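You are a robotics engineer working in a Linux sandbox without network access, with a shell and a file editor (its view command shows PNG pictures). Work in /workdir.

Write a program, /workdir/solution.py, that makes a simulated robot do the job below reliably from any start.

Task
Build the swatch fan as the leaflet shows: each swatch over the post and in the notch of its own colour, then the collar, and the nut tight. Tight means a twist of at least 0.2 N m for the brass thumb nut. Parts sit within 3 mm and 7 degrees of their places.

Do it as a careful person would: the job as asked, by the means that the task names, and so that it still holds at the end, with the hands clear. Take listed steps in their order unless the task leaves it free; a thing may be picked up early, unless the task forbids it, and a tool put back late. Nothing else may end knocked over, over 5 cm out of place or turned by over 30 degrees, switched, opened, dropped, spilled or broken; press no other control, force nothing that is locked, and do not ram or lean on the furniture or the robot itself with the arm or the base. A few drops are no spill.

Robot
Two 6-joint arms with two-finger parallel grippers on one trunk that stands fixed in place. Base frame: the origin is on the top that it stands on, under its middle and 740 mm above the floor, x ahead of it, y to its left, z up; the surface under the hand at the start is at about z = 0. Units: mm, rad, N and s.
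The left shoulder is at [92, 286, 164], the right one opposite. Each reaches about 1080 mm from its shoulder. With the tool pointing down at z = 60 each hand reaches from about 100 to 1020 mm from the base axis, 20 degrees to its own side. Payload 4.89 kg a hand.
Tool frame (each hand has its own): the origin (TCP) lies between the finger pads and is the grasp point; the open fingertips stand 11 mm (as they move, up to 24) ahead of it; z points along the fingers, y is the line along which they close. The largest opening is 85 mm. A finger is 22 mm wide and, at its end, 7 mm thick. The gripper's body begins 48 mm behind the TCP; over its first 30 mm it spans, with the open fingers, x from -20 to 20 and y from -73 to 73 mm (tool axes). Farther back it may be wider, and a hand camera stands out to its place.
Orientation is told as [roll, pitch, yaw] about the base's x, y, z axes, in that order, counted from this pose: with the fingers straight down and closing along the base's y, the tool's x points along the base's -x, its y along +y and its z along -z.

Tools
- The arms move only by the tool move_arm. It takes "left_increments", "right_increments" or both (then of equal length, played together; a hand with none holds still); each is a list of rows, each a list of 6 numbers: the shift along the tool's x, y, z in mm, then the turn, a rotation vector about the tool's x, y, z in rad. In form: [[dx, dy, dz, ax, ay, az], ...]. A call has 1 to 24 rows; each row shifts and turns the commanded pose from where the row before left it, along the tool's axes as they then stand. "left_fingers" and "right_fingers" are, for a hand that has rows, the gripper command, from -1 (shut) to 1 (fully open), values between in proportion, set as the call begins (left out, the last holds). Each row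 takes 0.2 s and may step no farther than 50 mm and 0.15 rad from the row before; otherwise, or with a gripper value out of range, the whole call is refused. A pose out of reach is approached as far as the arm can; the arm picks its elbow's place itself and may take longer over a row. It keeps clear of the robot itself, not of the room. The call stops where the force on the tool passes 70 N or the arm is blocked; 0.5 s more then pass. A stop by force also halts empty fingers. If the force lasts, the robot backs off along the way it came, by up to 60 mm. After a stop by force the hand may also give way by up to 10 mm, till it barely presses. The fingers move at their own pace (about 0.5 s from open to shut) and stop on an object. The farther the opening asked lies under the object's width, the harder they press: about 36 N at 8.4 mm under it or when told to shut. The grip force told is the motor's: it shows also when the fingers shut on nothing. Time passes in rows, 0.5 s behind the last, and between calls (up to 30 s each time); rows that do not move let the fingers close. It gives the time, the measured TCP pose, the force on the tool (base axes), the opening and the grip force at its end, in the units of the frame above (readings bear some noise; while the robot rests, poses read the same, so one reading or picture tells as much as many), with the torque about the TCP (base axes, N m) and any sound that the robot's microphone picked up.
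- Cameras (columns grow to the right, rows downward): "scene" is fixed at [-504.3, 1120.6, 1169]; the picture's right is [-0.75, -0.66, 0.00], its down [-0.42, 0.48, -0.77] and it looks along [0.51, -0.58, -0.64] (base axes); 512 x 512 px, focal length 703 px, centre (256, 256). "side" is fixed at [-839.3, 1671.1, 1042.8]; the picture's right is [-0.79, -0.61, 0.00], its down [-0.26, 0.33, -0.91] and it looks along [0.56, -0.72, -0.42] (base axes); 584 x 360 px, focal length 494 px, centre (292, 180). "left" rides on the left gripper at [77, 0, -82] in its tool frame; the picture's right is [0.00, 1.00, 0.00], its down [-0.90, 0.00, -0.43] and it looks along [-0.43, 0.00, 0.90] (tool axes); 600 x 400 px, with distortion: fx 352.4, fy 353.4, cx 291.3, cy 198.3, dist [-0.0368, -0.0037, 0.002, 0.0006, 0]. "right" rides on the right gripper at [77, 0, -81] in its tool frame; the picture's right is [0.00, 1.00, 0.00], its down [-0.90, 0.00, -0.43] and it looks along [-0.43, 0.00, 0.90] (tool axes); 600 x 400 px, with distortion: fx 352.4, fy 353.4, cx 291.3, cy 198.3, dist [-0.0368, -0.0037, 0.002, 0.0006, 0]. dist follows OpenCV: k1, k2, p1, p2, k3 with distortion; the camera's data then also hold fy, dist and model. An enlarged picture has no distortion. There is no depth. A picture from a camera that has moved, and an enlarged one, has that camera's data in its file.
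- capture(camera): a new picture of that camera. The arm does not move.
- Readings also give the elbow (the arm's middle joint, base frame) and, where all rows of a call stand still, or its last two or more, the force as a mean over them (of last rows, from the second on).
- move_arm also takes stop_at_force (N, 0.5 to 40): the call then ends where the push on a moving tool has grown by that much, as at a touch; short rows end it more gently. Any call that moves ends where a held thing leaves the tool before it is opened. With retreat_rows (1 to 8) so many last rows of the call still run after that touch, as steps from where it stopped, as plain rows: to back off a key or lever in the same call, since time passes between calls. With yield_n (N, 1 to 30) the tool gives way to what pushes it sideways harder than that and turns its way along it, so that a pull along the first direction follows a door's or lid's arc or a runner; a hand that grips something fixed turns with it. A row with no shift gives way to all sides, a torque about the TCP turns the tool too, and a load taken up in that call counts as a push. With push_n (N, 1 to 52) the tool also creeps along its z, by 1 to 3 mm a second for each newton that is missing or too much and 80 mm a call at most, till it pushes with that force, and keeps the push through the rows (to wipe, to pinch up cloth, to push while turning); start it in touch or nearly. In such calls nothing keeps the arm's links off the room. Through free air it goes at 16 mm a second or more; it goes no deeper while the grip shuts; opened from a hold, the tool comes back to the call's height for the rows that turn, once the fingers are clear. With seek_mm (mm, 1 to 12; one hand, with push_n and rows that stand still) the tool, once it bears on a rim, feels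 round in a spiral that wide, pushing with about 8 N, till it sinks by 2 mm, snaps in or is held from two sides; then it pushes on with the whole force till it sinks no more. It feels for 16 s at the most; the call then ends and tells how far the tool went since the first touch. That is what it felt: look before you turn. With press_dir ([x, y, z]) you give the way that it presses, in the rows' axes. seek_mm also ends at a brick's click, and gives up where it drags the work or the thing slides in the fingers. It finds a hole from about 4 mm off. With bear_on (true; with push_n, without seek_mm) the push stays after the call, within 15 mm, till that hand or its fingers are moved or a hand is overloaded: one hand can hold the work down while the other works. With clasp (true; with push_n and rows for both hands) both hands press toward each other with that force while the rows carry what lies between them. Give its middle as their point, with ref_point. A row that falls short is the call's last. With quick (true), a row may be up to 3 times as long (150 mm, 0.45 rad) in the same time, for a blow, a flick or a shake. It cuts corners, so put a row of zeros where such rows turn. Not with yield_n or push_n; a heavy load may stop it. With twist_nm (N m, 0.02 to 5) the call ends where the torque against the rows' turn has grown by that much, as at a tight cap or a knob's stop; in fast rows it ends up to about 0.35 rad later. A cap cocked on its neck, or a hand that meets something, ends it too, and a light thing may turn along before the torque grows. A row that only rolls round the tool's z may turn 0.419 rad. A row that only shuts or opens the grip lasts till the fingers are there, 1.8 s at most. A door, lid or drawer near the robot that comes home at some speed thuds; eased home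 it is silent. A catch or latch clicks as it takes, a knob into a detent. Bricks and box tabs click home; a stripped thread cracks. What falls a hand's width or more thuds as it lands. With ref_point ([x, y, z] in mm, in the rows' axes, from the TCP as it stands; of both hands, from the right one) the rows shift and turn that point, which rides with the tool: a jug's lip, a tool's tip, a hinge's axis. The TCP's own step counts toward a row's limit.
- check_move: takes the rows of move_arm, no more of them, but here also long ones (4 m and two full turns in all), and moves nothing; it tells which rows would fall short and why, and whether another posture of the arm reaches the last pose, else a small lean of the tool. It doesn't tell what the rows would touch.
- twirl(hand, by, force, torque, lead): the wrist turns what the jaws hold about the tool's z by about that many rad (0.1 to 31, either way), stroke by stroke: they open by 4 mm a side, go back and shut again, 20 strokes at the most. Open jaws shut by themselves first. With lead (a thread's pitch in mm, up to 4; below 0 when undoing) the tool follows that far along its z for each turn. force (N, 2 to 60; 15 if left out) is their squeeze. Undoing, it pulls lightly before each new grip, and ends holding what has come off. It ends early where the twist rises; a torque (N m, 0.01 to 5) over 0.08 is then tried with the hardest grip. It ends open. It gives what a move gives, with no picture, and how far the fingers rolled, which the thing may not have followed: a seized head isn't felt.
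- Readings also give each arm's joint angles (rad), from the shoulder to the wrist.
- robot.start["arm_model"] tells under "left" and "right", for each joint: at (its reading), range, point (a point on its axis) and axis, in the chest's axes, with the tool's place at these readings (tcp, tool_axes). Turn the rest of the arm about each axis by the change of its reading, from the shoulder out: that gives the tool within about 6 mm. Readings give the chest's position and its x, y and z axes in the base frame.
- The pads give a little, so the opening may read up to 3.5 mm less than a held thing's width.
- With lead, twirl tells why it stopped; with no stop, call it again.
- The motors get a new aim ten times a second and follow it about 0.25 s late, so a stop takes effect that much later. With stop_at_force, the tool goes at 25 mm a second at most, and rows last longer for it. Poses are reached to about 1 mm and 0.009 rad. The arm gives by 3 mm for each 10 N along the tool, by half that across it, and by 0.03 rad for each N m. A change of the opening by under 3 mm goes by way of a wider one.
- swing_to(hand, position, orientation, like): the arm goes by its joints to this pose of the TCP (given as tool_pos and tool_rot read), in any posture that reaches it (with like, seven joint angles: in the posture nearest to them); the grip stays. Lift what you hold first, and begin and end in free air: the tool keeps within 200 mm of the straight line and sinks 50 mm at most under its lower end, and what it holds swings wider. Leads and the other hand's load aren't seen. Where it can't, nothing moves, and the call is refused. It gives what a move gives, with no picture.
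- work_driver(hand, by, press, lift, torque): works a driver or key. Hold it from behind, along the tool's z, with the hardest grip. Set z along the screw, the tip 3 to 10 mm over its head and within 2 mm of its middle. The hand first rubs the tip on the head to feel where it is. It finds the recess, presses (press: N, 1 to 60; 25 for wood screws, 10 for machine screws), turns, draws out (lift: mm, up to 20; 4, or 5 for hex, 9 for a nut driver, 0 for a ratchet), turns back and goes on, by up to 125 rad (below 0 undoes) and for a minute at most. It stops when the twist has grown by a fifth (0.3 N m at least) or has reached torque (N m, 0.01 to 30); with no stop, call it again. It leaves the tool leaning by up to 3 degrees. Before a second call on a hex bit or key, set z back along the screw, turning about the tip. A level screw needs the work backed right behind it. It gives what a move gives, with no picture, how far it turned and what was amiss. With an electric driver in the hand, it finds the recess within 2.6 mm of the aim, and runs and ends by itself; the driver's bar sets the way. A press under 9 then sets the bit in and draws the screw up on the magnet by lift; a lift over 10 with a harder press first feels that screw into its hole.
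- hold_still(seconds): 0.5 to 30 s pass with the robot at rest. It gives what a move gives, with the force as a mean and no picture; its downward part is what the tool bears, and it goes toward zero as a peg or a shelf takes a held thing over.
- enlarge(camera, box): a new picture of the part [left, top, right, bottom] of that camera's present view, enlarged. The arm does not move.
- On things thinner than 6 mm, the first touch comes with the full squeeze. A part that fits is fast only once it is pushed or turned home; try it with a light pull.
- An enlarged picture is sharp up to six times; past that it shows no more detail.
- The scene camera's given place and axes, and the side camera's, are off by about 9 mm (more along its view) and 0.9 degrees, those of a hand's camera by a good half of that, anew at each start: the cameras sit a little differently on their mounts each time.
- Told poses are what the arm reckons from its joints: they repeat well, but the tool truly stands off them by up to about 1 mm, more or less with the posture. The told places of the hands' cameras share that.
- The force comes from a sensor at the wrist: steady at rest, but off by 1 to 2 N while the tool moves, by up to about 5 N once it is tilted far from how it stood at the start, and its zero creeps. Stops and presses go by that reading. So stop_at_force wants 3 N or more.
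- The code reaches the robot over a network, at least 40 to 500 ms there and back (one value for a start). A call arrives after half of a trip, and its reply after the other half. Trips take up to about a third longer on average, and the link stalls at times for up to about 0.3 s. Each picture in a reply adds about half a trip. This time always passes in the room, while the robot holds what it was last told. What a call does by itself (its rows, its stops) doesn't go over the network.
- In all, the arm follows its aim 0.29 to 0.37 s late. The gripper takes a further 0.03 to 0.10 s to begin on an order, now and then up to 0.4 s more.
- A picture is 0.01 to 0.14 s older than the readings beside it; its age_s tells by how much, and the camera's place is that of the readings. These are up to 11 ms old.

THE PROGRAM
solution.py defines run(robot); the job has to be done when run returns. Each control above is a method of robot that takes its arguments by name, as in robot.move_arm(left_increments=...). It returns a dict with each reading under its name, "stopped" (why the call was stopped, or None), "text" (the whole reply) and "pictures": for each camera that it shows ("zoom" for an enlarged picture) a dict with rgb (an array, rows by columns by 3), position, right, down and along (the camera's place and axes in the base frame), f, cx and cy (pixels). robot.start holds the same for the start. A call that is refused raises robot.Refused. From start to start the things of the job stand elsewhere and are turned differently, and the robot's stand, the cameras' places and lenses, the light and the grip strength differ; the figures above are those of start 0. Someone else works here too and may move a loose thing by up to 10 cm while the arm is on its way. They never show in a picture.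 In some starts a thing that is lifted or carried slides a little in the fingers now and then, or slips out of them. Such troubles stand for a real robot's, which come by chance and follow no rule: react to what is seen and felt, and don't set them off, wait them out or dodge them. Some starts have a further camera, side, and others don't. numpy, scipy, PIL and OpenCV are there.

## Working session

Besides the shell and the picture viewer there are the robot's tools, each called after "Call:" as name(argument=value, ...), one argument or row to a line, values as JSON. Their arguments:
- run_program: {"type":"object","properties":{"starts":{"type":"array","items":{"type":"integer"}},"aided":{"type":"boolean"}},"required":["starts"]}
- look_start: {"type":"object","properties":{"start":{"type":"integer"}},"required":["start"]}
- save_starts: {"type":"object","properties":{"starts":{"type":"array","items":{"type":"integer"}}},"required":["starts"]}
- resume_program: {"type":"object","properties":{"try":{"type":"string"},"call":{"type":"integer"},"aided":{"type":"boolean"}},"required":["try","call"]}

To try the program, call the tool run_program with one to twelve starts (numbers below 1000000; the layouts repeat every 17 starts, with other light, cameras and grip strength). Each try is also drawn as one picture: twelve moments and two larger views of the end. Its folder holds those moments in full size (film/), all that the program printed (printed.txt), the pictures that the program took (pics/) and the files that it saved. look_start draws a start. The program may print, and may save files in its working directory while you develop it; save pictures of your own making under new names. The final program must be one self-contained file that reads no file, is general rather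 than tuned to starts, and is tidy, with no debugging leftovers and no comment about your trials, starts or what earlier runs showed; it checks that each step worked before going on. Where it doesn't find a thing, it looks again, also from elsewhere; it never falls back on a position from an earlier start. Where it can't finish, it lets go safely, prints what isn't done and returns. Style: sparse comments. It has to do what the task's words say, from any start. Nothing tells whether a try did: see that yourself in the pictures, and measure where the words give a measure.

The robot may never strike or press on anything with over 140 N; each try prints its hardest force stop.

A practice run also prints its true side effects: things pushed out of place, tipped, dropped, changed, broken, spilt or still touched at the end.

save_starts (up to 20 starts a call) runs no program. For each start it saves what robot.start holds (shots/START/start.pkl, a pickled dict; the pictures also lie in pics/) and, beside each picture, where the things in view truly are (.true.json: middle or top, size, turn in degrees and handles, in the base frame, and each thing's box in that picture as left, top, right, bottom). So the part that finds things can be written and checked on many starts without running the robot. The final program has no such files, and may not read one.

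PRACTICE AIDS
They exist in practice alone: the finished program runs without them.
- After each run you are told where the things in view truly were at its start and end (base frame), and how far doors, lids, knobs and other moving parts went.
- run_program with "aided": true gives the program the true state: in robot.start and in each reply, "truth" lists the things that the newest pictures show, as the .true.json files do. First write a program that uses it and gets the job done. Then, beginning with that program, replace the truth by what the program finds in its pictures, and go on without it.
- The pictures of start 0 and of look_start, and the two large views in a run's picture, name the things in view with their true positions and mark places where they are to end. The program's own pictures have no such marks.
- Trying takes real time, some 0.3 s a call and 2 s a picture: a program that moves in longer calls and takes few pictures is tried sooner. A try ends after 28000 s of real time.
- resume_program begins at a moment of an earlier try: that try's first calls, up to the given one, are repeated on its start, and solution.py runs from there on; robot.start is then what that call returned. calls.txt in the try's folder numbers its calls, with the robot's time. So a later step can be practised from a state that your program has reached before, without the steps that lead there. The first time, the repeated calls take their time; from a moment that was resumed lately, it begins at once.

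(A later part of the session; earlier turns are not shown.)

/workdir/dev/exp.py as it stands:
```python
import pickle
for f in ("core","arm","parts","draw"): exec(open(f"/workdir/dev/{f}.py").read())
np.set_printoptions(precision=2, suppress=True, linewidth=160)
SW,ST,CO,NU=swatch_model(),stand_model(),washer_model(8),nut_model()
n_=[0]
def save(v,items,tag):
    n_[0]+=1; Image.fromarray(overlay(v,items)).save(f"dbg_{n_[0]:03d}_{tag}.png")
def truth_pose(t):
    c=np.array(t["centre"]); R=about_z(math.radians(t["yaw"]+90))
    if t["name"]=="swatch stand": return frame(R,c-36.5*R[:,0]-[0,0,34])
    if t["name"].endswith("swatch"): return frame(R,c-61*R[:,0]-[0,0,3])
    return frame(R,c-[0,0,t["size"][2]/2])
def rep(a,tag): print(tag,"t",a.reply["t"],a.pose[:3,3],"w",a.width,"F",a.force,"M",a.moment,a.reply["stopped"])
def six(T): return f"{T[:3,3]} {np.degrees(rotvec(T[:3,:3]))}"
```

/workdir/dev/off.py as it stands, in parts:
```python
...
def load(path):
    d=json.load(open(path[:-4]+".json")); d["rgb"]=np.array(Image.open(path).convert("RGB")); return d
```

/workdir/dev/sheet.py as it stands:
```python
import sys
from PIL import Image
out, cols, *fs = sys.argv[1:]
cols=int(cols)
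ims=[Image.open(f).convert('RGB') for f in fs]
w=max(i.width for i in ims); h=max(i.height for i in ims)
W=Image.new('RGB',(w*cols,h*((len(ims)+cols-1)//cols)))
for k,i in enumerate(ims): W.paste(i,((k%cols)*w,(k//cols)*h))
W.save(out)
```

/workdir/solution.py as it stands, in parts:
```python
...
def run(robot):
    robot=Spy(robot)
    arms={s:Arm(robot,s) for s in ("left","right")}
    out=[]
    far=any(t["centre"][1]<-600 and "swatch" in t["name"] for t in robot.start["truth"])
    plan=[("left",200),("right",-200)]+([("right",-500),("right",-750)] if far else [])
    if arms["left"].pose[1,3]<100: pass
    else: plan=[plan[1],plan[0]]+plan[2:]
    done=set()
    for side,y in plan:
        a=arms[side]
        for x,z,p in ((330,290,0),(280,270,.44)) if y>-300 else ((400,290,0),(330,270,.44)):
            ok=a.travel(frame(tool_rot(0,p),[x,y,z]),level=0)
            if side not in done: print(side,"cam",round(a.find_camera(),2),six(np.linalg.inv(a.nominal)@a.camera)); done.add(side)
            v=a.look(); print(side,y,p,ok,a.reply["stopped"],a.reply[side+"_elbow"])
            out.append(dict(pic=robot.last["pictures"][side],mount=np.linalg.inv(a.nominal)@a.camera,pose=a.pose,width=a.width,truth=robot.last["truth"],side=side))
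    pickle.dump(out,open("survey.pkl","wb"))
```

Call:
run_program(
  starts=[17,18,19,20,21,22,23,24,25],
  aided=true,
)

```text
start 17: the program ran to its end; ended at 13 s after 14 calls; force stops 0; side effects: none; picture: runs/021_start17/film.png
truly, at the start (base frame, mm): swatch stand middle [255.0, 12.0, 40.0], turned -18.0 degrees; red swatch middle [355.0, -217.0, 18.0], turned -89.0 degrees; orange swatch middle [343.0, 223.0, 18.0], turned -89.0 degrees; yellow swatch middle [358.0, -337.0, 18.0], turned -89.0 degrees; green swatch middle [342.0, 283.0, 18.0], turned -89.0 degrees; blue swatch middle [356.0, -277.0, 18.0], turned -89.0 degrees; purple swatch middle [345.0, 163.0, 18.0], turned -89.0 degrees; steel collar middle [449.0, -26.0, 10.0], turned -79.0 degrees; brass thumb nut middle [170.0, -273.0, 10.0], turned 118.0 degrees; swatch fan leaflet middle [593.0, -16.0, 133.0], turned -90.0 degrees; grey work board middle [319.0, -27.0, 8.0], turned -89.0 degrees
truly, at the end (base frame, mm): swatch stand middle [255.0, 12.0, 40.0], turned -18.0 degrees; red swatch middle [355.0, -217.0, 18.0], turned -89.0 degrees; orange swatch middle [343.0, 223.0, 18.0], turned -89.0 degrees; yellow swatch middle [358.0, -337.0, 18.0], turned -89.0 degrees; green swatch middle [342.0, 283.0, 18.0], turned -89.0 degrees; blue swatch middle [356.0, -277.0, 18.0], turned -89.0 degrees; purple swatch middle [345.0, 163.0, 18.0], turned -89.0 degrees; steel collar middle [449.0, -26.0, 10.0], turned -79.0 degrees; brass thumb nut middle [170.0, -273.0, 10.0], turned 118.0 degrees; grey work board middle [319.0, -27.0, 8.0], turned -89.0 degrees; swatch fan leaflet middle [593.0, -16.0, 133.0], turned -90.0 degrees
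right cam 0.94 [-1.63 -1.75 -0.85] [ 0.37  0.35 -0.26]
right -200 0 True None [-106.0, -462.2, 552.9]
right -200 0.44 True None [-51.0, -441.1, 573.8]
left cam 0.96 [ 1.86 -3.49 -1.05] [-0.04  0.72 -0.34]
left 200 0 True None [-104.9, 462.1, 553.9]
left 200 0.44 True None [-53.0, 441.0, 572.9]

start 18: the program ran to its end; ended at 18 s after 14 calls; force stops 0; side effects: none; picture: runs/021_start18/film.png
truly, at the start (base frame, mm): swatch stand middle [404.0, -21.0, 40.0], turned 105.0 degrees; red swatch middle [374.0, -218.0, 18.0], turned -90.0 degrees; orange swatch middle [371.0, 222.0, 18.0], turned -90.0 degrees; yellow swatch middle [375.0, -338.0, 18.0], turned -90.0 degrees; green swatch middle [371.0, 282.0, 18.0], turned -90.0 degrees; blue swatch middle [375.0, -278.0, 18.0], turned -90.0 degrees; purple swatch middle [372.0, 162.0, 18.0], turned -90.0 degrees; steel collar middle [214.0, 26.0, 10.0], turned -146.0 degrees; brass thumb nut middle [207.0, -40.0, 13.0], turned 61.0 degrees; swatch fan leaflet middle [629.0, 39.0, 133.0], turned -89.0 degrees; grey work board middle [342.0, -29.0, 8.0], turned -90.0 degrees
truly, at the end (base frame, mm): swatch stand middle [404.0, -21.0, 40.0], turned 105.0 degrees; red swatch middle [374.0, -218.0, 18.0], turned -90.0 degrees; orange swatch middle [371.0, 222.0, 18.0], turned -90.0 degrees; yellow swatch middle [375.0, -338.0, 18.0], turned -90.0 degrees; green swatch middle [371.0, 282.0, 18.0], turned -90.0 degrees; blue swatch middle [375.0, -278.0, 18.0], turned -90.0 degrees; purple swatch middle [372.0, 162.0, 18.0], turned -90.0 degrees; steel collar middle [214.0, 26.0, 10.0], turned -146.0 degrees; brass thumb nut middle [207.0, -40.0, 13.0], turned 61.0 degrees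; grey work board middle [342.0, -29.0, 8.0], turned -90.0 degrees; swatch fan leaflet middle [629.0, 39.0, 133.0], turned -89.0 degrees
right cam 0.99 [ 2.17 -5.57  9.02] [0.11 0.12 0.23]
right -200 0 True None [-104.0, -461.1, 554.1]
right -200 0.44 True None [-51.1, -441.0, 574.0]
left cam 0.96 [-1.23 -0.14  0.68] [0.29 0.16 0.52]
left 200 0 True None [-105.2, 461.8, 554.1]
left 200 0.44 True None [-52.1, 440.8, 573.1]

start 19: the program ran to its end; ended at 28 s after 22 calls; force stops 0; side effects: none; picture: runs/021_start19/film.png
truly, at the start (base frame, mm): swatch stand middle [145.0, -743.0, 38.0], turned -19.0 degrees; red swatch middle [358.0, -880.0, 18.0], turned -93.0 degrees; orange swatch middle [378.0, -441.0, 18.0], turned -93.0 degrees; yellow swatch middle [352.0, -1000.0, 18.0], turned -93.0 degrees; green swatch middle [381.0, -381.0, 18.0], turned -93.0 degrees; blue swatch middle [355.0, -940.0, 18.0], turned -93.0 degrees; purple swatch middle [375.0, -501.0, 18.0], turned -93.0 degrees; steel collar middle [403.0, -324.0, 10.0], turned 63.0 degrees; brass thumb nut middle [358.0, -596.0, 13.0], turned 44.0 degrees; grey work board middle [336.0, -689.0, 8.0], turned -93.0 degrees; folded purple t-shirt middle [272.0, 108.0, 29.0], turned -89.0 degrees; folded purple t-shirt middle [279.0, 111.0, 9.0], turned -91.0 degrees; swatch fan leaflet middle [621.0, -705.0, 133.0], turned -90.0 degrees
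truly, at the end (base frame, mm): swatch stand middle [145.0, -743.0, 38.0], turned -19.0 degrees; red swatch middle [358.0, -880.0, 18.0], turned -93.0 degrees; orange swatch middle [378.0, -441.0, 18.0], turned -93.0 degrees; yellow swatch middle [352.0, -1000.0, 18.0], turned -93.0 degrees; green swatch middle [381.0, -381.0, 18.0], turned -93.0 degrees; blue swatch middle [355.0, -940.0, 18.0], turned -93.0 degrees; purple swatch middle [375.0, -501.0, 18.0], turned -93.0 degrees; steel collar middle [403.0, -324.0, 10.0], turned 63.0 degrees; brass thumb nut middle [358.0, -596.0, 13.0], turned 44.0 degrees; folded purple t-shirt middle [272.0, 108.0, 29.0], turned -89.0 degrees; grey work board middle [336.0, -689.0, 8.0], turned -93.0 degrees; folded purple t-shirt middle [279.0, 111.0, 9.0], turned -91.0 degrees; swatch fan leaflet middle [621.0, -705.0, 133.0], turned -90.0 degrees
left cam 0.99 [ 4.99 -2.05  3.59] [ 0.34 -0.4   0.1 ]
left 200 0 True None [-103.9, 462.0, 554.0]
left 200 0.44 True None [-51.9, 441.0, 573.0]
right cam 0.98 [-3.38  1.2  -0.6 ] [-0.21  0.09 -0.41]
right -200 0 True None [-105.1, -462.0, 553.0]
right -200 0.44 True None [-53.0, -441.0, 573.1]
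right -500 0 True None [-72.2, -315.8, 554.1]
right -500 0.44 True None [-42.1, -346.1, 570.0]
right -750 0 True None [50.1, -386.9, 588.0]
right -750 0.44 True None [65.1, -415.0, 589.1]

start 20: the program ran to its end; ended at 13 s after 14 calls; force stops 0; side effects: none; picture: runs/021_start20/film.png
truly, at the start (base frame, mm): swatch stand middle [191.0, -17.0, 39.0], turned 15.0 degrees; red swatch middle [386.0, -161.0, 18.0], turned -92.0 degrees; orange swatch middle [403.0, 279.0, 18.0], turned -92.0 degrees; yellow swatch middle [381.0, -280.0, 18.0], turned -92.0 degrees; green swatch middle [405.0, 339.0, 18.0], turned -92.0 degrees; blue swatch middle [383.0, -220.0, 18.0], turned -92.0 degrees; purple swatch middle [401.0, 219.0, 18.0], turned -92.0 degrees; steel collar middle [496.0, 99.0, 10.0], turned 120.0 degrees; brass thumb nut middle [426.0, -332.0, 13.0], turned -173.0 degrees; swatch fan leaflet middle [645.0, 51.0, 133.0], turned -91.0 degrees; grey work board middle [362.0, 31.0, 8.0], turned -92.0 degrees
truly, at the end (base frame, mm): swatch stand middle [191.0, -17.0, 39.0], turned 15.0 degrees; red swatch middle [386.0, -161.0, 18.0], turned -92.0 degrees; orange swatch middle [403.0, 279.0, 18.0], turned -92.0 degrees; yellow swatch middle [381.0, -280.0, 18.0], turned -92.0 degrees; green swatch middle [405.0, 339.0, 18.0], turned -92.0 degrees; blue swatch middle [383.0, -220.0, 18.0], turned -92.0 degrees; purple swatch middle [401.0, 219.0, 18.0], turned -92.0 degrees; steel collar middle [496.0, 99.0, 10.0], turned 120.0 degrees; brass thumb nut middle [426.0, -332.0, 13.0], turned -173.0 degrees; grey work board middle [362.0, 31.0, 8.0], turned -92.0 degrees; swatch fan leaflet middle [645.0, 51.0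, 133.0], turned -91.0 degrees
right cam 0.95 [ 1.68  3.37 -3.11] [ 0.25 -0.24 -0.26]
right -200 0 True None [-105.9, -462.1, 553.1]
right -200 0.44 True None [-52.1, -441.0, 573.1]
left cam 0.99 [-0.48  0.57  6.56] [ 0.16 -0.17  0.11]
left 200 0 True None [-104.1, 462.0, 554.0]
left 200 0.44 True None [-51.2, 440.9, 574.1]

start 21: the program ran to its end; ended at 14 s after 14 calls; force stops 0; side effects: none; picture: runs/021_start21/film.png
truly, at the start (base frame, mm): swatch stand middle [306.0, -73.0, 40.0], turned -2.0 degrees; red swatch middle [402.0, -254.0, 18.0], turned -88.0 degrees; orange swatch middle [388.0, 186.0, 18.0], turned -88.0 degrees; yellow swatch middle [406.0, -374.0, 18.0], turned -88.0 degrees; green swatch middle [386.0, 246.0, 18.0], turned -88.0 degrees; blue swatch middle [404.0, -314.0, 18.0], turned -88.0 degrees; purple swatch middle [390.0, 126.0, 18.0], turned -88.0 degrees; steel collar middle [273.0, 188.0, 10.0], turned 148.0 degrees; brass thumb nut middle [205.0, 75.0, 10.0], turned 78.0 degrees; swatch fan leaflet middle [643.0, -66.0, 133.0], turned -90.0 degrees; grey work board middle [365.0, -65.0, 8.0], turned -88.0 degrees
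truly, at the end (base frame, mm): swatch stand middle [306.0, -73.0, 40.0], turned -2.0 degrees; red swatch middle [402.0, -254.0, 18.0], turned -88.0 degrees; orange swatch middle [388.0, 186.0, 18.0], turned -88.0 degrees; yellow swatch middle [406.0, -374.0, 18.0], turned -88.0 degrees; green swatch middle [386.0, 246.0, 18.0], turned -88.0 degrees; blue swatch middle [404.0, -314.0, 18.0], turned -88.0 degrees; purple swatch middle [390.0, 126.0, 18.0], turned -88.0 degrees; steel collar middle [273.0, 188.0, 10.0], turned 148.0 degrees; brass thumb nut middle [205.0, 75.0, 10.0], turned 78.0 degrees; grey work board middle [365.0, -65.0, 8.0], turned -88.0 degrees; swatch fan leaflet middle [643.0, -66.0, 133.0], turned -90.0 degrees
right cam 0.95 [-1.37 -4.39 -0.94] [-0.06  0.04 -0.07]
right -200 0 True None [-105.1, -462.0, 554.1]
right -200 0.44 True None [-52.0, -440.9, 573.7]
left cam 0.99 [2.98 0.72 4.74] [0.08 0.29 0.06]
left 200 0 True None [-104.9, 462.2, 553.2]
left 200 0.44 True None [-51.0, 441.0, 574.0]

start 22: the program ran to its end; ended at 14 s after 14 calls; force stops 0; side effects: none; picture: runs/021_start22/film.png
truly, at the start (base frame, mm): swatch stand middle [327.0, 49.0, 40.0], turned -6.0 degrees; red swatch middle [399.0, -220.0, 18.0], turned -90.0 degrees; orange swatch middle [399.0, 220.0, 18.0], turned -90.0 degrees; yellow swatch middle [399.0, -340.0, 18.0], turned -90.0 degrees; green swatch middle [399.0, 280.0, 18.0], turned -90.0 degrees; blue swatch middle [399.0, -280.0, 18.0], turned -90.0 degrees; purple swatch middle [399.0, 160.0, 18.0], turned -90.0 degrees; steel collar middle [458.0, 51.0, 10.0], turned 171.0 degrees; brass thumb nut middle [140.0, -57.0, 7.0], turned 131.0 degrees; swatch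 fan leaflet middle [635.0, 5.0, 133.0], turned -89.0 degrees; grey work board middle [368.0, -30.0, 8.0], turned -90.0 degrees
truly, at the end (base frame, mm): swatch stand middle [327.0, 49.0, 40.0], turned -6.0 degrees; red swatch middle [399.0, -220.0, 18.0], turned -90.0 degrees; orange swatch middle [399.0, 220.0, 18.0], turned -90.0 degrees; yellow swatch middle [399.0, -340.0, 18.0], turned -90.0 degrees; green swatch middle [399.0, 280.0, 18.0], turned -90.0 degrees; blue swatch middle [399.0, -280.0, 18.0], turned -90.0 degrees; purple swatch middle [399.0, 160.0, 18.0], turned -90.0 degrees; steel collar middle [458.0, 51.0, 10.0], turned 171.0 degrees; brass thumb nut middle [140.0, -57.0, 7.0], turned 131.0 degrees; grey work board middle [368.0, -30.0, 8.0], turned -90.0 degrees; swatch fan leaflet middle [635.0, 5.0, 133.0], turned -89.0 degrees
right cam 0.98 [ 0.78 -2.83  3.87] [-0.21  0.06 -0.17]
right -200 0 True None [-105.1, -462.0, 554.0]
right -200 0.44 True None [-51.9, -441.0, 574.1]
left cam 0.82 [-8.26 -0.81 15.36] [ 0.35 -0.19 -0.31]
left 200 0 True None [-106.9, 462.1, 553.1]
left 200 0.44 True None [-51.9, 441.1, 573.0]

start 23: the program ran to its end; ended at 14 s after 14 calls; force stops 0; side effects: none; picture: runs/021_start23/film.png
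truly, at the start (base frame, mm): swatch stand middle [419.0, 40.0, 40.0], turned -100.0 degrees; red swatch middle [382.0, -177.0, 18.0], turned -92.0 degrees; orange swatch middle [400.0, 263.0, 18.0], turned -92.0 degrees; yellow swatch middle [378.0, -297.0, 18.0], turned -92.0 degrees; green swatch middle [402.0, 323.0, 18.0], turned -92.0 degrees; blue swatch middle [380.0, -237.0, 18.0], turned -92.0 degrees; purple swatch middle [398.0, 203.0, 18.0], turned -92.0 degrees; steel collar middle [432.0, 378.0, 10.0], turned -124.0 degrees; brass thumb nut middle [260.0, 59.0, 13.0], turned -18.0 degrees; swatch fan leaflet middle [645.0, 55.0, 133.0], turned -89.0 degrees; grey work board middle [359.0, 14.0, 8.0], turned -92.0 degrees; folded purple t-shirt middle [271.0, 808.0, 29.0], turned -89.0 degrees; folded purple t-shirt middle [278.0, 811.0, 9.0], turned -91.0 degrees
truly, at the end (base frame, mm): swatch stand middle [419.0, 40.0, 40.0], turned -100.0 degrees; red swatch middle [382.0, -177.0, 18.0], turned -92.0 degrees; orange swatch middle [400.0, 263.0, 18.0], turned -92.0 degrees; yellow swatch middle [378.0, -297.0, 18.0], turned -92.0 degrees; green swatch middle [402.0, 323.0, 18.0], turned -92.0 degrees; blue swatch middle [380.0, -237.0, 18.0], turned -92.0 degrees; purple swatch middle [398.0, 203.0, 18.0], turned -92.0 degrees; steel collar middle [432.0, 378.0, 10.0], turned -124.0 degrees; brass thumb nut middle [260.0, 59.0, 13.0], turned -18.0 degrees; grey work board middle [359.0, 14.0, 8.0], turned -92.0 degrees; swatch fan leaflet middle [645.0, 55.0, 133.0], turned -89.0 degrees
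right cam 0.98 [-1.59  4.62  2.75] [ 0.46 -0.11  0.3 ]
right -200 0 True None [-104.9, -461.9, 554.1]
right -200 0.44 True None [-53.2, -440.9, 573.0]
left cam 0.99 [-1.42 -0.54  2.2 ] [ 0.48  0.6  -0.21]
left 200 0 True None [-105.0, 462.1, 554.1]
left 200 0.44 True None [-52.1, 440.7, 574.0]

start 24: the program ran to its end; ended at 16 s after 14 calls; force stops 0; side effects: none; picture: runs/021_start24/film.png
truly, at the start (base frame, mm): swatch stand middle [109.0, 187.0, 37.0], turned -74.0 degrees; red swatch middle [362.0, -60.0, 18.0], turned -90.0 degrees; orange swatch middle [360.0, 380.0, 18.0], turned -90.0 degrees; yellow swatch middle [362.0, -180.0, 18.0], turned -90.0 degrees; green swatch middle [360.0, 440.0, 18.0], turned -90.0 degrees; blue swatch middle [362.0, -120.0, 18.0], turned -90.0 degrees; purple swatch middle [361.0, 320.0, 18.0], turned -90.0 degrees; steel collar middle [281.0, 504.0, 10.0], turned 83.0 degrees; brass thumb nut middle [211.0, -121.0, 13.0], turned -29.0 degrees; grey work board middle [330.0, 130.0, 8.0], turned -90.0 degrees; folded purple t-shirt middle [272.0, 908.0, 29.0], turned -89.0 degrees; swatch fan leaflet middle [619.0, 119.0, 133.0], turned -90.0 degrees; folded purple t-shirt middle [279.0, 911.0, 9.0], turned -91.0 degrees
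truly, at the end (base frame, mm): swatch stand middle [109.0, 187.0, 37.0], turned -74.0 degrees; red swatch middle [362.0, -60.0, 18.0], turned -90.0 degrees; orange swatch middle [360.0, 380.0, 18.0], turned -90.0 degrees; yellow swatch middle [362.0, -180.0, 18.0], turned -90.0 degrees; green swatch middle [360.0, 440.0, 18.0], turned -90.0 degrees; blue swatch middle [362.0, -120.0, 18.0], turned -90.0 degrees; purple swatch middle [361.0, 320.0, 18.0], turned -90.0 degrees; steel collar middle [281.0, 504.0, 10.0], turned 83.0 degrees; brass thumb nut middle [211.0, -121.0, 13.0], turned -29.0 degrees; grey work board middle [330.0, 130.0, 8.0], turned -90.0 degrees; swatch fan leaflet middle [619.0, 119.0, 133.0], turned -90.0 degrees
right cam 0.94 [ 0.27 -4.32 -0.35] [ 0.11 -0.71  0.02]
right -200 0 True None [-107.1, -462.1, 553.0]
right -200 0.44 True None [-51.9, -441.2, 572.8]
left cam 0.89 [-3.41  2.37 -4.  ] [ 0.27 -0.08  0.12]
left 200 0 True None [-106.0, 462.1, 552.9]
left 200 0.44 True None [-52.0, 441.0, 573.9]

start 25: the program ran to its end; ended at 15 s after 14 calls; force stops 0; side effects: none; picture: runs/021_start25/film.png
truly, at the start (base frame, mm): swatch stand middle [378.0, -18.0, 40.0], turned 180.0 degrees; red swatch middle [385.0, -266.0, 18.0], turned -92.0 degrees; orange swatch middle [401.0, 174.0, 18.0], turned -92.0 degrees; yellow swatch middle [381.0, -386.0, 18.0], turned -92.0 degrees; green swatch middle [403.0, 234.0, 18.0], turned -92.0 degrees; blue swatch middle [383.0, -326.0, 18.0], turned -92.0 degrees; purple swatch middle [398.0, 114.0, 18.0], turned -92.0 degrees; steel collar middle [482.0, 295.0, 10.0], turned 97.0 degrees; brass thumb nut middle [249.0, -132.0, 13.0], turned -165.0 degrees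; swatch fan leaflet middle [643.0, -66.0, 133.0], turned -90.0 degrees; grey work board middle [361.0, -75.0, 8.0], turned -92.0 degrees
truly, at the end (base frame, mm): swatch stand middle [378.0, -18.0, 40.0], turned 180.0 degrees; red swatch middle [385.0, -266.0, 18.0], turned -92.0 degrees; orange swatch middle [401.0, 174.0, 18.0], turned -92.0 degrees; yellow swatch middle [381.0, -386.0, 18.0], turned -92.0 degrees; green swatch middle [403.0, 234.0, 18.0], turned -92.0 degrees; blue swatch middle [383.0, -326.0, 18.0], turned -92.0 degrees; purple swatch middle [398.0, 114.0, 18.0], turned -92.0 degrees; steel collar middle [482.0, 295.0, 10.0], turned 97.0 degrees; brass thumb nut middle [249.0, -132.0, 13.0], turned -165.0 degrees; grey work board middle [361.0, -75.0, 8.0], turned -92.0 degrees; swatch fan leaflet middle [643.0, -66.0, 133.0], turned -90.0 degrees
right cam 0.92 [-0.57 -2.49  2.67] [ 0.53 -0.56  0.2 ]
right -200 0 True None [-105.0, -460.9, 554.0]
right -200 0.44 True None [-51.1, -441.1, 574.1]
left cam 0.79 [2.49 0.04 0.72] [ 0.47 -0.   -0.74]
left 200 0 True None [-106.0, 462.3, 553.1]
left 200 0.44 True None [-52.2, 441.1, 573.0]
```

```bash
cd /workdir; sed -i 's/; print(side,y,p,ok,a.reply\["stopped"\],a.reply\[side+"_elbow"\])/; (None if ok else print(side,y,p,a.reply["stopped"]))/' solution.py; cp solution.py dev/x_survey.py
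```

```text
(no output)
```

Call:
run_program(
  starts=[26,27,28,29,30,31,32,33],
  aided=true,
)

```text
start 26: the program ran to its end; ended at 13 s after 14 calls; force stops 0; side effects: none; picture: runs/022_start26/film.png
truly, at the start (base frame, mm): swatch stand middle [208.0, -120.0, 39.0], turned -158.0 degrees; red swatch middle [404.0, -284.0, 18.0], turned -91.0 degrees; orange swatch middle [409.0, 156.0, 18.0], turned -91.0 degrees; yellow swatch middle [403.0, -404.0, 18.0], turned -91.0 degrees; green swatch middle [410.0, 216.0, 18.0], turned -91.0 degrees; blue swatch middle [404.0, -344.0, 18.0], turned -91.0 degrees; purple swatch middle [409.0, 96.0, 18.0], turned -91.0 degrees; steel collar middle [501.0, 13.0, 10.0], turned 47.0 degrees; brass thumb nut middle [470.0, -231.0, 13.0], turned -137.0 degrees; grey work board middle [375.0, -93.0, 8.0], turned -91.0 degrees; swatch fan leaflet middle [643.0, -66.0, 133.0], turned -90.0 degrees
truly, at the end (base frame, mm): swatch stand middle [208.0, -120.0, 39.0], turned -158.0 degrees; red swatch middle [404.0, -284.0, 18.0], turned -91.0 degrees; orange swatch middle [409.0, 156.0, 18.0], turned -91.0 degrees; yellow swatch middle [403.0, -404.0, 18.0], turned -91.0 degrees; green swatch middle [410.0, 216.0, 18.0], turned -91.0 degrees; blue swatch middle [404.0, -344.0, 18.0], turned -91.0 degrees; purple swatch middle [409.0, 96.0, 18.0], turned -91.0 degrees; steel collar middle [501.0, 13.0, 10.0], turned 47.0 degrees; brass thumb nut middle [470.0, -231.0, 13.0], turned -137.0 degrees; grey work board middle [375.0, -93.0, 8.0], turned -91.0 degrees; swatch fan leaflet middle [643.0, -66.0, 133.0], turned -90.0 degrees
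right cam 0.91 [-0.93  5.96 -7.18] [ 0.58  0.36 -0.01]
left cam 0.99 [-4.15  6.28 14.86] [-0.2  -0.36 -0.16]

start 27: the program ran to its end; ended at 12 s after 14 calls; force stops 0; side effects: none; picture: runs/022_start27/film.png
truly, at the start (base frame, mm): swatch stand middle [323.0, -2.0, 40.0], turned 31.0 degrees; red swatch middle [399.0, -170.0, 18.0], turned -90.0 degrees; orange swatch middle [399.0, 270.0, 18.0], turned -90.0 degrees; yellow swatch middle [399.0, -290.0, 18.0], turned -90.0 degrees; green swatch middle [399.0, 330.0, 18.0], turned -90.0 degrees; blue swatch middle [399.0, -230.0, 18.0], turned -90.0 degrees; purple swatch middle [399.0, 210.0, 18.0], turned -90.0 degrees; steel collar middle [154.0, 116.0, 4.0], turned 57.0 degrees; brass thumb nut middle [184.0, -264.0, 7.0], turned -50.0 degrees; swatch fan leaflet middle [640.0, -15.0, 133.0], turned -89.0 degrees; grey work board middle [368.0, 20.0, 8.0], turned -90.0 degrees
truly, at the end (base frame, mm): swatch stand middle [323.0, -2.0, 40.0], turned 31.0 degrees; red swatch middle [399.0, -170.0, 18.0], turned -90.0 degrees; orange swatch middle [399.0, 270.0, 18.0], turned -90.0 degrees; yellow swatch middle [399.0, -290.0, 18.0], turned -90.0 degrees; green swatch middle [399.0, 330.0, 18.0], turned -90.0 degrees; blue swatch middle [399.0, -230.0, 18.0], turned -90.0 degrees; purple swatch middle [399.0, 210.0, 18.0], turned -90.0 degrees; steel collar middle [154.0, 116.0, 4.0], turned 57.0 degrees; brass thumb nut middle [184.0, -264.0, 7.0], turned -50.0 degrees; grey work board middle [368.0, 20.0, 8.0], turned -90.0 degrees; swatch fan leaflet middle [640.0, -15.0, 133.0], turned -89.0 degrees
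right cam 0.99 [-1.64  0.58  5.75] [-0.25 -0.3  -0.15]
left cam 0.98 [ -3.06   2.14 -12.13] [-0.22 -0.44  0.41]

start 28: the program ran to its end; ended at 11 s after 14 calls; force stops 0; side effects: none; picture: runs/022_start28/film.png
truly, at the start (base frame, mm): swatch stand middle [267.0, -37.0, 40.0], turned -180.0 degrees; red swatch middle [374.0, -277.0, 18.0], turned -90.0 degrees; orange swatch middle [372.0, 163.0, 18.0], turned -90.0 degrees; yellow swatch middle [375.0, -397.0, 18.0], turned -90.0 degrees; green swatch middle [372.0, 223.0, 18.0], turned -90.0 degrees; blue swatch middle [375.0, -337.0, 18.0], turned -90.0 degrees; purple swatch middle [373.0, 103.0, 18.0], turned -90.0 degrees; steel collar middle [450.0, -55.0, 10.0], turned 180.0 degrees; brass thumb nut middle [460.0, -211.0, 13.0], turned -106.0 degrees; swatch fan leaflet middle [624.0, -97.0, 133.0], turned -85.0 degrees; grey work board middle [342.0, -87.0, 8.0], turned -90.0 degrees
truly, at the end (base frame, mm): swatch stand middle [267.0, -37.0, 40.0], turned -180.0 degrees; red swatch middle [374.0, -277.0, 18.0], turned -90.0 degrees; orange swatch middle [372.0, 163.0, 18.0], turned -90.0 degrees; yellow swatch middle [375.0, -397.0, 18.0], turned -90.0 degrees; green swatch middle [372.0, 223.0, 18.0], turned -90.0 degrees; blue swatch middle [375.0, -337.0, 18.0], turned -90.0 degrees; purple swatch middle [373.0, 103.0, 18.0], turned -90.0 degrees; steel collar middle [450.0, -55.0, 10.0], turned 180.0 degrees; brass thumb nut middle [460.0, -211.0, 13.0], turned -106.0 degrees; grey work board middle [342.0, -87.0, 8.0], turned -90.0 degrees; swatch fan leaflet middle [624.0, -97.0, 133.0], turned -85.0 degrees
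right cam 0.94 [-3.46 -2.57  2.11] [-0.02 -0.02  0.18]
left cam 0.76 [-4.28  6.22 -2.36] [-0.02 -0.31 -0.32]

start 29: the program ran to its end; ended at 10 s after 14 calls; force stops 0; side effects: none; picture: runs/022_start29/film.png
truly, at the start (base frame, mm): swatch stand middle [297.0, 10.0, 40.0], turned 30.0 degrees; red swatch middle [337.0, -214.0, 18.0], turned -88.0 degrees; orange swatch middle [322.0, 226.0, 18.0], turned -88.0 degrees; yellow swatch middle [341.0, -334.0, 18.0], turned -88.0 degrees; green swatch middle [320.0, 286.0, 18.0], turned -88.0 degrees; blue swatch middle [339.0, -274.0, 18.0], turned -88.0 degrees; purple swatch middle [324.0, 166.0, 18.0], turned -88.0 degrees; steel collar middle [154.0, 181.0, 10.0], turned 140.0 degrees; brass thumb nut middle [393.0, -173.0, 13.0], turned -13.0 degrees; swatch fan leaflet middle [593.0, -76.0, 133.0], turned -91.0 degrees
truly, at the end (base frame, mm): swatch stand middle [297.0, 10.0, 40.0], turned 30.0 degrees; red swatch middle [337.0, -214.0, 18.0], turned -88.0 degrees; orange swatch middle [322.0, 226.0, 18.0], turned -88.0 degrees; yellow swatch middle [341.0, -334.0, 18.0], turned -88.0 degrees; green swatch middle [320.0, 286.0, 18.0], turned -88.0 degrees; blue swatch middle [339.0, -274.0, 18.0], turned -88.0 degrees; purple swatch middle [324.0, 166.0, 18.0], turned -88.0 degrees; steel collar middle [154.0, 181.0, 10.0], turned 140.0 degrees; brass thumb nut middle [393.0, -173.0, 13.0], turned -13.0 degrees; swatch fan leaflet middle [593.0, -76.0, 133.0], turned -91.0 degrees; grey work board middle [299.0, -25.0, 8.0], turned -88.0 degrees
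right cam 0.99 [ 0.57  4.91 -9.76] [-0.08  0.24  0.26]
right -200 0 stopped in row 5 (right hand): the arm was blocked; the commanded pose is now the measured one
right -200 0.44 stopped in row 4 (right hand): the arm was blocked (forearm on something outside); the commanded pose is now the measured one
left cam 0.75 [ 3.34  2.54 -2.31] [ 0.28 -0.34  0.28]

start 30: the program ran to its end; ended at 17 s after 14 calls; force stops 0; side effects: none; picture: runs/022_start30/film.png
truly, at the start (base frame, mm): swatch stand middle [414.0, -83.0, 40.0], turned -69.0 degrees; red swatch middle [393.0, -278.0, 18.0], turned -92.0 degrees; orange swatch middle [405.0, 162.0, 18.0], turned -92.0 degrees; yellow swatch middle [390.0, -398.0, 18.0], turned -92.0 degrees; green swatch middle [406.0, 222.0, 18.0], turned -92.0 degrees; blue swatch middle [392.0, -338.0, 18.0], turned -92.0 degrees; purple swatch middle [403.0, 102.0, 18.0], turned -92.0 degrees; steel collar middle [237.0, -46.0, 10.0], turned -91.0 degrees; brass thumb nut middle [206.0, -251.0, 10.0], turned -68.0 degrees; swatch fan leaflet middle [643.0, -52.0, 133.0], turned -91.0 degrees; grey work board middle [367.0, -87.0, 8.0], turned -92.0 degrees
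truly, at the end (base frame, mm): swatch stand middle [414.0, -83.0, 40.0], turned -69.0 degrees; red swatch middle [393.0, -278.0, 18.0], turned -92.0 degrees; orange swatch middle [405.0, 162.0, 18.0], turned -92.0 degrees; yellow swatch middle [390.0, -398.0, 18.0], turned -92.0 degrees; green swatch middle [406.0, 222.0, 18.0], turned -92.0 degrees; blue swatch middle [392.0, -338.0, 18.0], turned -92.0 degrees; purple swatch middle [403.0, 102.0, 18.0], turned -92.0 degrees; steel collar middle [237.0, -46.0, 10.0], turned -91.0 degrees; brass thumb nut middle [206.0, -251.0, 10.0], turned -68.0 degrees; grey work board middle [367.0, -87.0, 8.0], turned -92.0 degrees; swatch fan leaflet middle [643.0, -52.0, 133.0], turned -91.0 degrees
right cam 0.88 [ 0.88  1.38 -9.23] [-0.12  0.21 -0.39]
left cam 1.0 [  0.2    0.15 -10.44] [-0.28  0.15 -0.52]

start 31: the program ran to its end; ended at 17 s after 14 calls; force stops 0; side effects: none; picture: runs/022_start31/film.png
truly, at the start (base frame, mm): swatch stand middle [85.0, 205.0, 38.0], turned -113.0 degrees; red swatch middle [301.0, -154.0, 18.0], turned -90.0 degrees; orange swatch middle [304.0, 286.0, 18.0], turned -90.0 degrees; yellow swatch middle [300.0, -274.0, 18.0], turned -90.0 degrees; green swatch middle [305.0, 346.0, 18.0], turned -90.0 degrees; blue swatch middle [301.0, -214.0, 18.0], turned -90.0 degrees; purple swatch middle [304.0, 226.0, 18.0], turned -90.0 degrees; steel collar middle [104.0, -31.0, 4.0], turned -65.0 degrees; brass thumb nut middle [337.0, -47.0, 13.0], turned -54.0 degrees; swatch fan leaflet middle [543.0, 6.0, 133.0], turned -91.0 degrees; grey work board middle [272.0, 37.0, 8.0], turned -90.0 degrees; folded purple t-shirt middle [172.0, 808.0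, 29.0], turned -89.0 degrees; folded purple t-shirt middle [179.0, 811.0, 9.0], turned -91.0 degrees
truly, at the end (base frame, mm): swatch stand middle [85.0, 205.0, 38.0], turned -113.0 degrees; red swatch middle [301.0, -154.0, 18.0], turned -90.0 degrees; orange swatch middle [304.0, 286.0, 18.0], turned -90.0 degrees; yellow swatch middle [300.0, -274.0, 18.0], turned -90.0 degrees; green swatch middle [305.0, 346.0, 18.0], turned -90.0 degrees; blue swatch middle [301.0, -214.0, 18.0], turned -90.0 degrees; purple swatch middle [304.0, 226.0, 18.0], turned -90.0 degrees; steel collar middle [104.0, -31.0, 4.0], turned -65.0 degrees; brass thumb nut middle [337.0, -47.0, 13.0], turned -54.0 degrees; grey work board middle [272.0, 37.0, 8.0], turned -90.0 degrees; swatch fan leaflet middle [543.0, 6.0, 133.0], turned -91.0 degrees
right cam 0.95 [-6.34  3.75  7.19] [-0.42  0.3  -0.14]
left cam 0.99 [-4.68  2.15  0.29] [0.14 0.02 0.43]

start 32: the program ran to its end; ended at 14 s after 14 calls; force stops 0; side effects: none; picture: runs/022_start32/film.png
truly, at the start (base frame, mm): swatch stand middle [154.0, -112.0, 40.0], turned 9.0 degrees; red swatch middle [344.0, -232.0, 18.0], turned -90.0 degrees; orange swatch middle [344.0, 208.0, 18.0], turned -90.0 degrees; yellow swatch middle [344.0, -352.0, 18.0], turned -90.0 degrees; green swatch middle [343.0, 268.0, 18.0], turned -90.0 degrees; blue swatch middle [344.0, -292.0, 18.0], turned -90.0 degrees; purple swatch middle [344.0, 148.0, 18.0], turned -90.0 degrees; steel collar middle [363.0, 344.0, 10.0], turned -60.0 degrees; brass thumb nut middle [242.0, -363.0, 13.0], turned 71.0 degrees; swatch fan leaflet middle [579.0, -46.0, 133.0], turned -89.0 degrees; grey work board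 middle [313.0, -42.0, 8.0], turned -90.0 degrees
truly, at the end (base frame, mm): swatch stand middle [154.0, -112.0, 40.0], turned 9.0 degrees; red swatch middle [344.0, -232.0, 18.0], turned -90.0 degrees; orange swatch middle [344.0, 208.0, 18.0], turned -90.0 degrees; yellow swatch middle [344.0, -352.0, 18.0], turned -90.0 degrees; green swatch middle [343.0, 268.0, 18.0], turned -90.0 degrees; blue swatch middle [344.0, -292.0, 18.0], turned -90.0 degrees; purple swatch middle [344.0, 148.0, 18.0], turned -90.0 degrees; steel collar middle [363.0, 344.0, 10.0], turned -60.0 degrees; brass thumb nut middle [242.0, -363.0, 13.0], turned 71.0 degrees; grey work board middle [313.0, -42.0, 8.0], turned -90.0 degrees; swatch fan leaflet middle [579.0, -46.0, 133.0], turned -89.0 degrees
right cam 0.96 [-1.72  0.99  2.3 ] [-0.03 -0.08 -0.08]
left cam 0.89 [-3.61  3.26 -4.08] [ 0.52 -0.17 -0.05]

start 33: the program ran to its end; ended at 16 s after 14 calls; force stops 0; side effects: none; picture: runs/022_start33/film.png
truly, at the start (base frame, mm): swatch stand middle [365.0, -69.0, 40.0], turned -179.0 degrees; red swatch middle [405.0, -273.0, 18.0], turned -90.0 degrees; orange swatch middle [403.0, 167.0, 18.0], turned -90.0 degrees; yellow swatch middle [405.0, -393.0, 18.0], turned -90.0 degrees; green swatch middle [402.0, 227.0, 18.0], turned -90.0 degrees; blue swatch middle [405.0, -333.0, 18.0], turned -90.0 degrees; purple swatch middle [403.0, 107.0, 18.0], turned -90.0 degrees; steel collar middle [409.0, 327.0, 4.0], turned 14.0 degrees; brass thumb nut middle [174.0, -41.0, 7.0], turned -172.0 degrees; swatch fan leaflet middle [638.0, -65.0, 133.0], turned -91.0 degrees; grey work board middle [373.0, -83.0, 8.0], turned -90.0 degrees
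truly, at the end (base frame, mm): swatch stand middle [365.0, -69.0, 40.0], turned -179.0 degrees; red swatch middle [405.0, -273.0, 18.0], turned -90.0 degrees; orange swatch middle [403.0, 167.0, 18.0], turned -90.0 degrees; yellow swatch middle [405.0, -393.0, 18.0], turned -90.0 degrees; green swatch middle [402.0, 227.0, 18.0], turned -90.0 degrees; blue swatch middle [405.0, -333.0, 18.0], turned -90.0 degrees; purple swatch middle [403.0, 107.0, 18.0], turned -90.0 degrees; steel collar middle [409.0, 327.0, 4.0], turned 14.0 degrees; brass thumb nut middle [174.0, -41.0, 7.0], turned -172.0 degrees; grey work board middle [373.0, -83.0, 8.0], turned -90.0 degrees; swatch fan leaflet middle [638.0, -65.0, 133.0], turned -91.0 degrees
right cam 0.96 [-0.02  3.62 -9.56] [ 0.52  0.63 -0.36]
left cam 0.99 [ 4.34 -0.29 -4.  ] [ 0.15  0.92 -0.33]
```

```bash
cd /workdir; cat runs/022_start29/calls.txt | tr '\n' ';'; python - <<'EOF'
import pickle,numpy as np
for v in pickle.load(open('runs/022_start29/survey.pkl','rb')): print(v['side'],v['pose'][:3,3].round())
EOF
python dev/sheet.py /tmp/s.png 2 shots/12/pics/000_side.png runs/022_start29/film/03*.png runs/022_start29/film/11*.png runs/022_start29/pics/000_side.png
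```

```text
1 1.5 s move_arm;2 1.5 s capture;3 1.9 s enlarge;4 2.0 s enlarge;5 2.3 s capture;6 3.5 s move_arm;7 3.6 s capture;8 7.1 s move_arm;9 7.2 s capture;10 7.5 s enlarge;11 7.7 s enlarge;12 7.9 s capture;13 10.2 s move_arm;14 10.2 s capture;right [ 557. -104.  328.]
right [ 541. -110.  319.]
left [330. 200. 289.]
left [280. 199. 269.]
```

View /tmp/s.png

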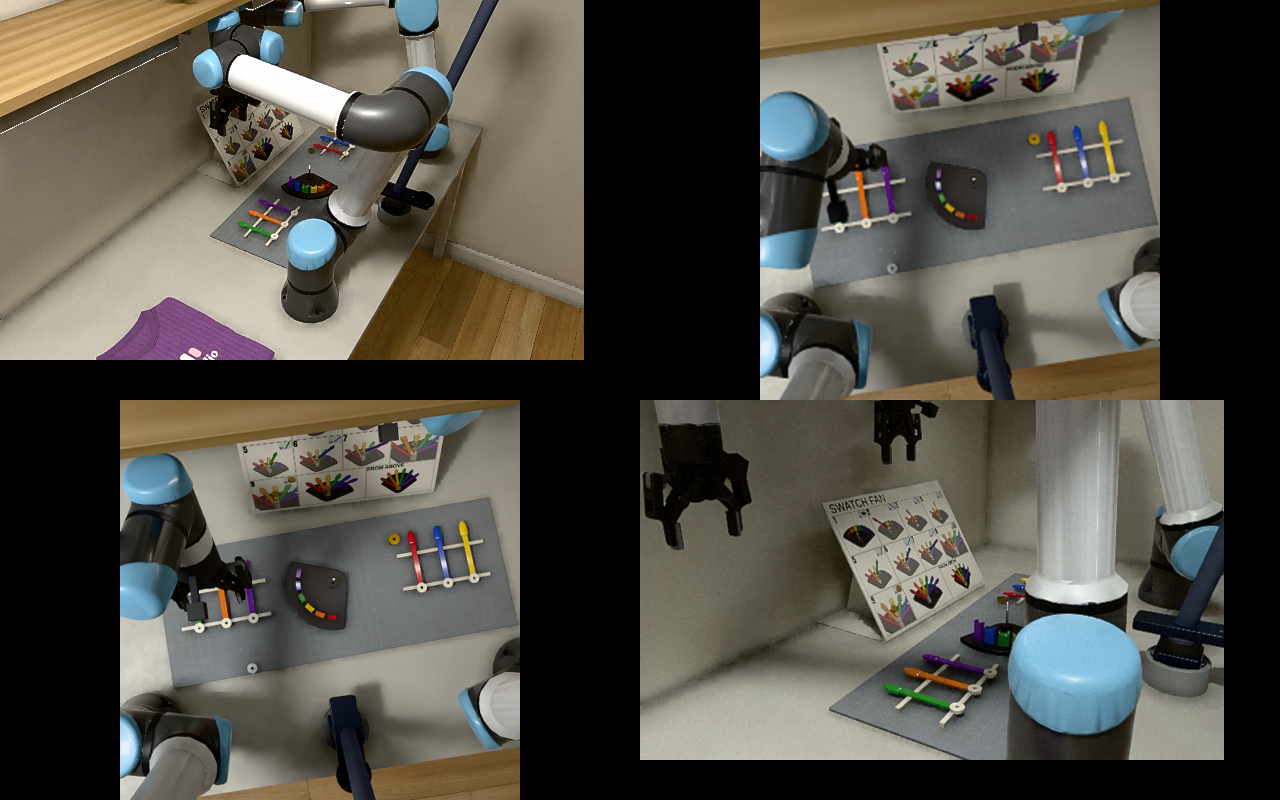

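```bash
cd /workdir; for s in 17 18 19 20 21 22 23 24 25; do python -c "
import json;print($s,[json.load(open('runs/021_start$s/pics/000_%s.json'%h))['position'] for h in ('left','right')])"; done; for s in 26 27 28 29 30 31 32 33; do python -c "
import json;print($s,[json.load(open('runs/022_start$s/pics/000_%s.json'%h))['position'] for h in ('left','right')])"; done; cat shots/12/pics/000_side.json shots/0/pics/000_side.json shots/6/pics/000_scene.json; python - <<'EOF'
from PIL import Image
a=Image.open('/workdir/shots/0/pics/000_side.png').crop((0,0,440,200)).resize((1320,600),Image.LANCZOS)
b=Image.open('/workdir/shots/6/pics/000_scene.png').crop((0,0,440,300)).resize((1100,750),Image.LANCZOS)
W=Image.new('RGB',(1320,1350)); W.paste(a,(0,0)); W.paste(b,(0,600)); W.save('/tmp/s.png')
EOF
```

```text
17 [[436.9, 370.4, 368.9], [481.9, -45.4, 408.2]]
18 [[391.3, 307.8, 415.6], [482.1, -39.6, 308.1]]
19 [[309.5, -39.8, 401.5], [274.7, -891.3, 342.4]]
20 [[490.9, 423.9, 344.1], [473.2, -104.4, 386.9]]
21 [[410.0, 418.0, 400.9], [478.9, -77.2, 366.4]]
22 [[501.7, 475.3, 336.5], [398.0, 7.0, 330.7]]
23 [[436.4, 559.3, 327.7], [480.7, -66.5, 386.0]]
24 [[224.3, 773.7, 396.2], [308.7, 45.0, 382.2]]
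25 [[308.1, 278.4, 424.1], [532.0, -167.5, 369.1]]
26 [[574.3, 317.1, 340.8], [266.8, -180.8, 411.3]]
27 [[487.9, 389.0, 350.5], [391.4, -82.5, 395.1]]
28 [[392.5, 305.5, 391.6], [364.3, -173.6, 403.1]]
29 [[513.3, 424.6, 349.9], [535.7, -79.7, 421.7]]
30 [[340.6, 225.2, 422.8], [456.9, -170.7, 337.3]]
31 [[308.8, 552.7, 339.1], [387.7, 92.4, 346.9]]
32 [[536.7, 248.7, 379.9], [440.8, -217.9, 362.3]]
33 [[517.4, 410.5, 380.9], [389.2, -93.7, 391.8]]
{"position": [-344.3, 1154.8, 1022.9], "right": [-0.8488, -0.5288, 0.0], "down": [-0.3193, 0.5125, -0.7971], "along": [0.4215, -0.6765, -0.6039], "f": 494.5, "cx": 292.0, "cy": 180.0, "age_s": 0.113}{"position": [-839.3, 1671.1, 1042.8], "right": [-0.7897, -0.6134, 0.0], "down": [-0.2555, 0.329, -0.9091], "along": [0.5577, -0.718, -0.4166], "f": 494.5, "cx": 292.0, "cy": 180.0, "age_s": 0.034}{"position": [-677.6, 1587.7, 1434.7], "right": [-0.7827, -0.6224, 0.0], "down": [-0.3588, 0.4513, -0.8171], "along": [0.5085, -0.6396, -0.5765], "f": 703.4, "cx": 256.0, "cy": 256.0, "age_s": 0.026}
```

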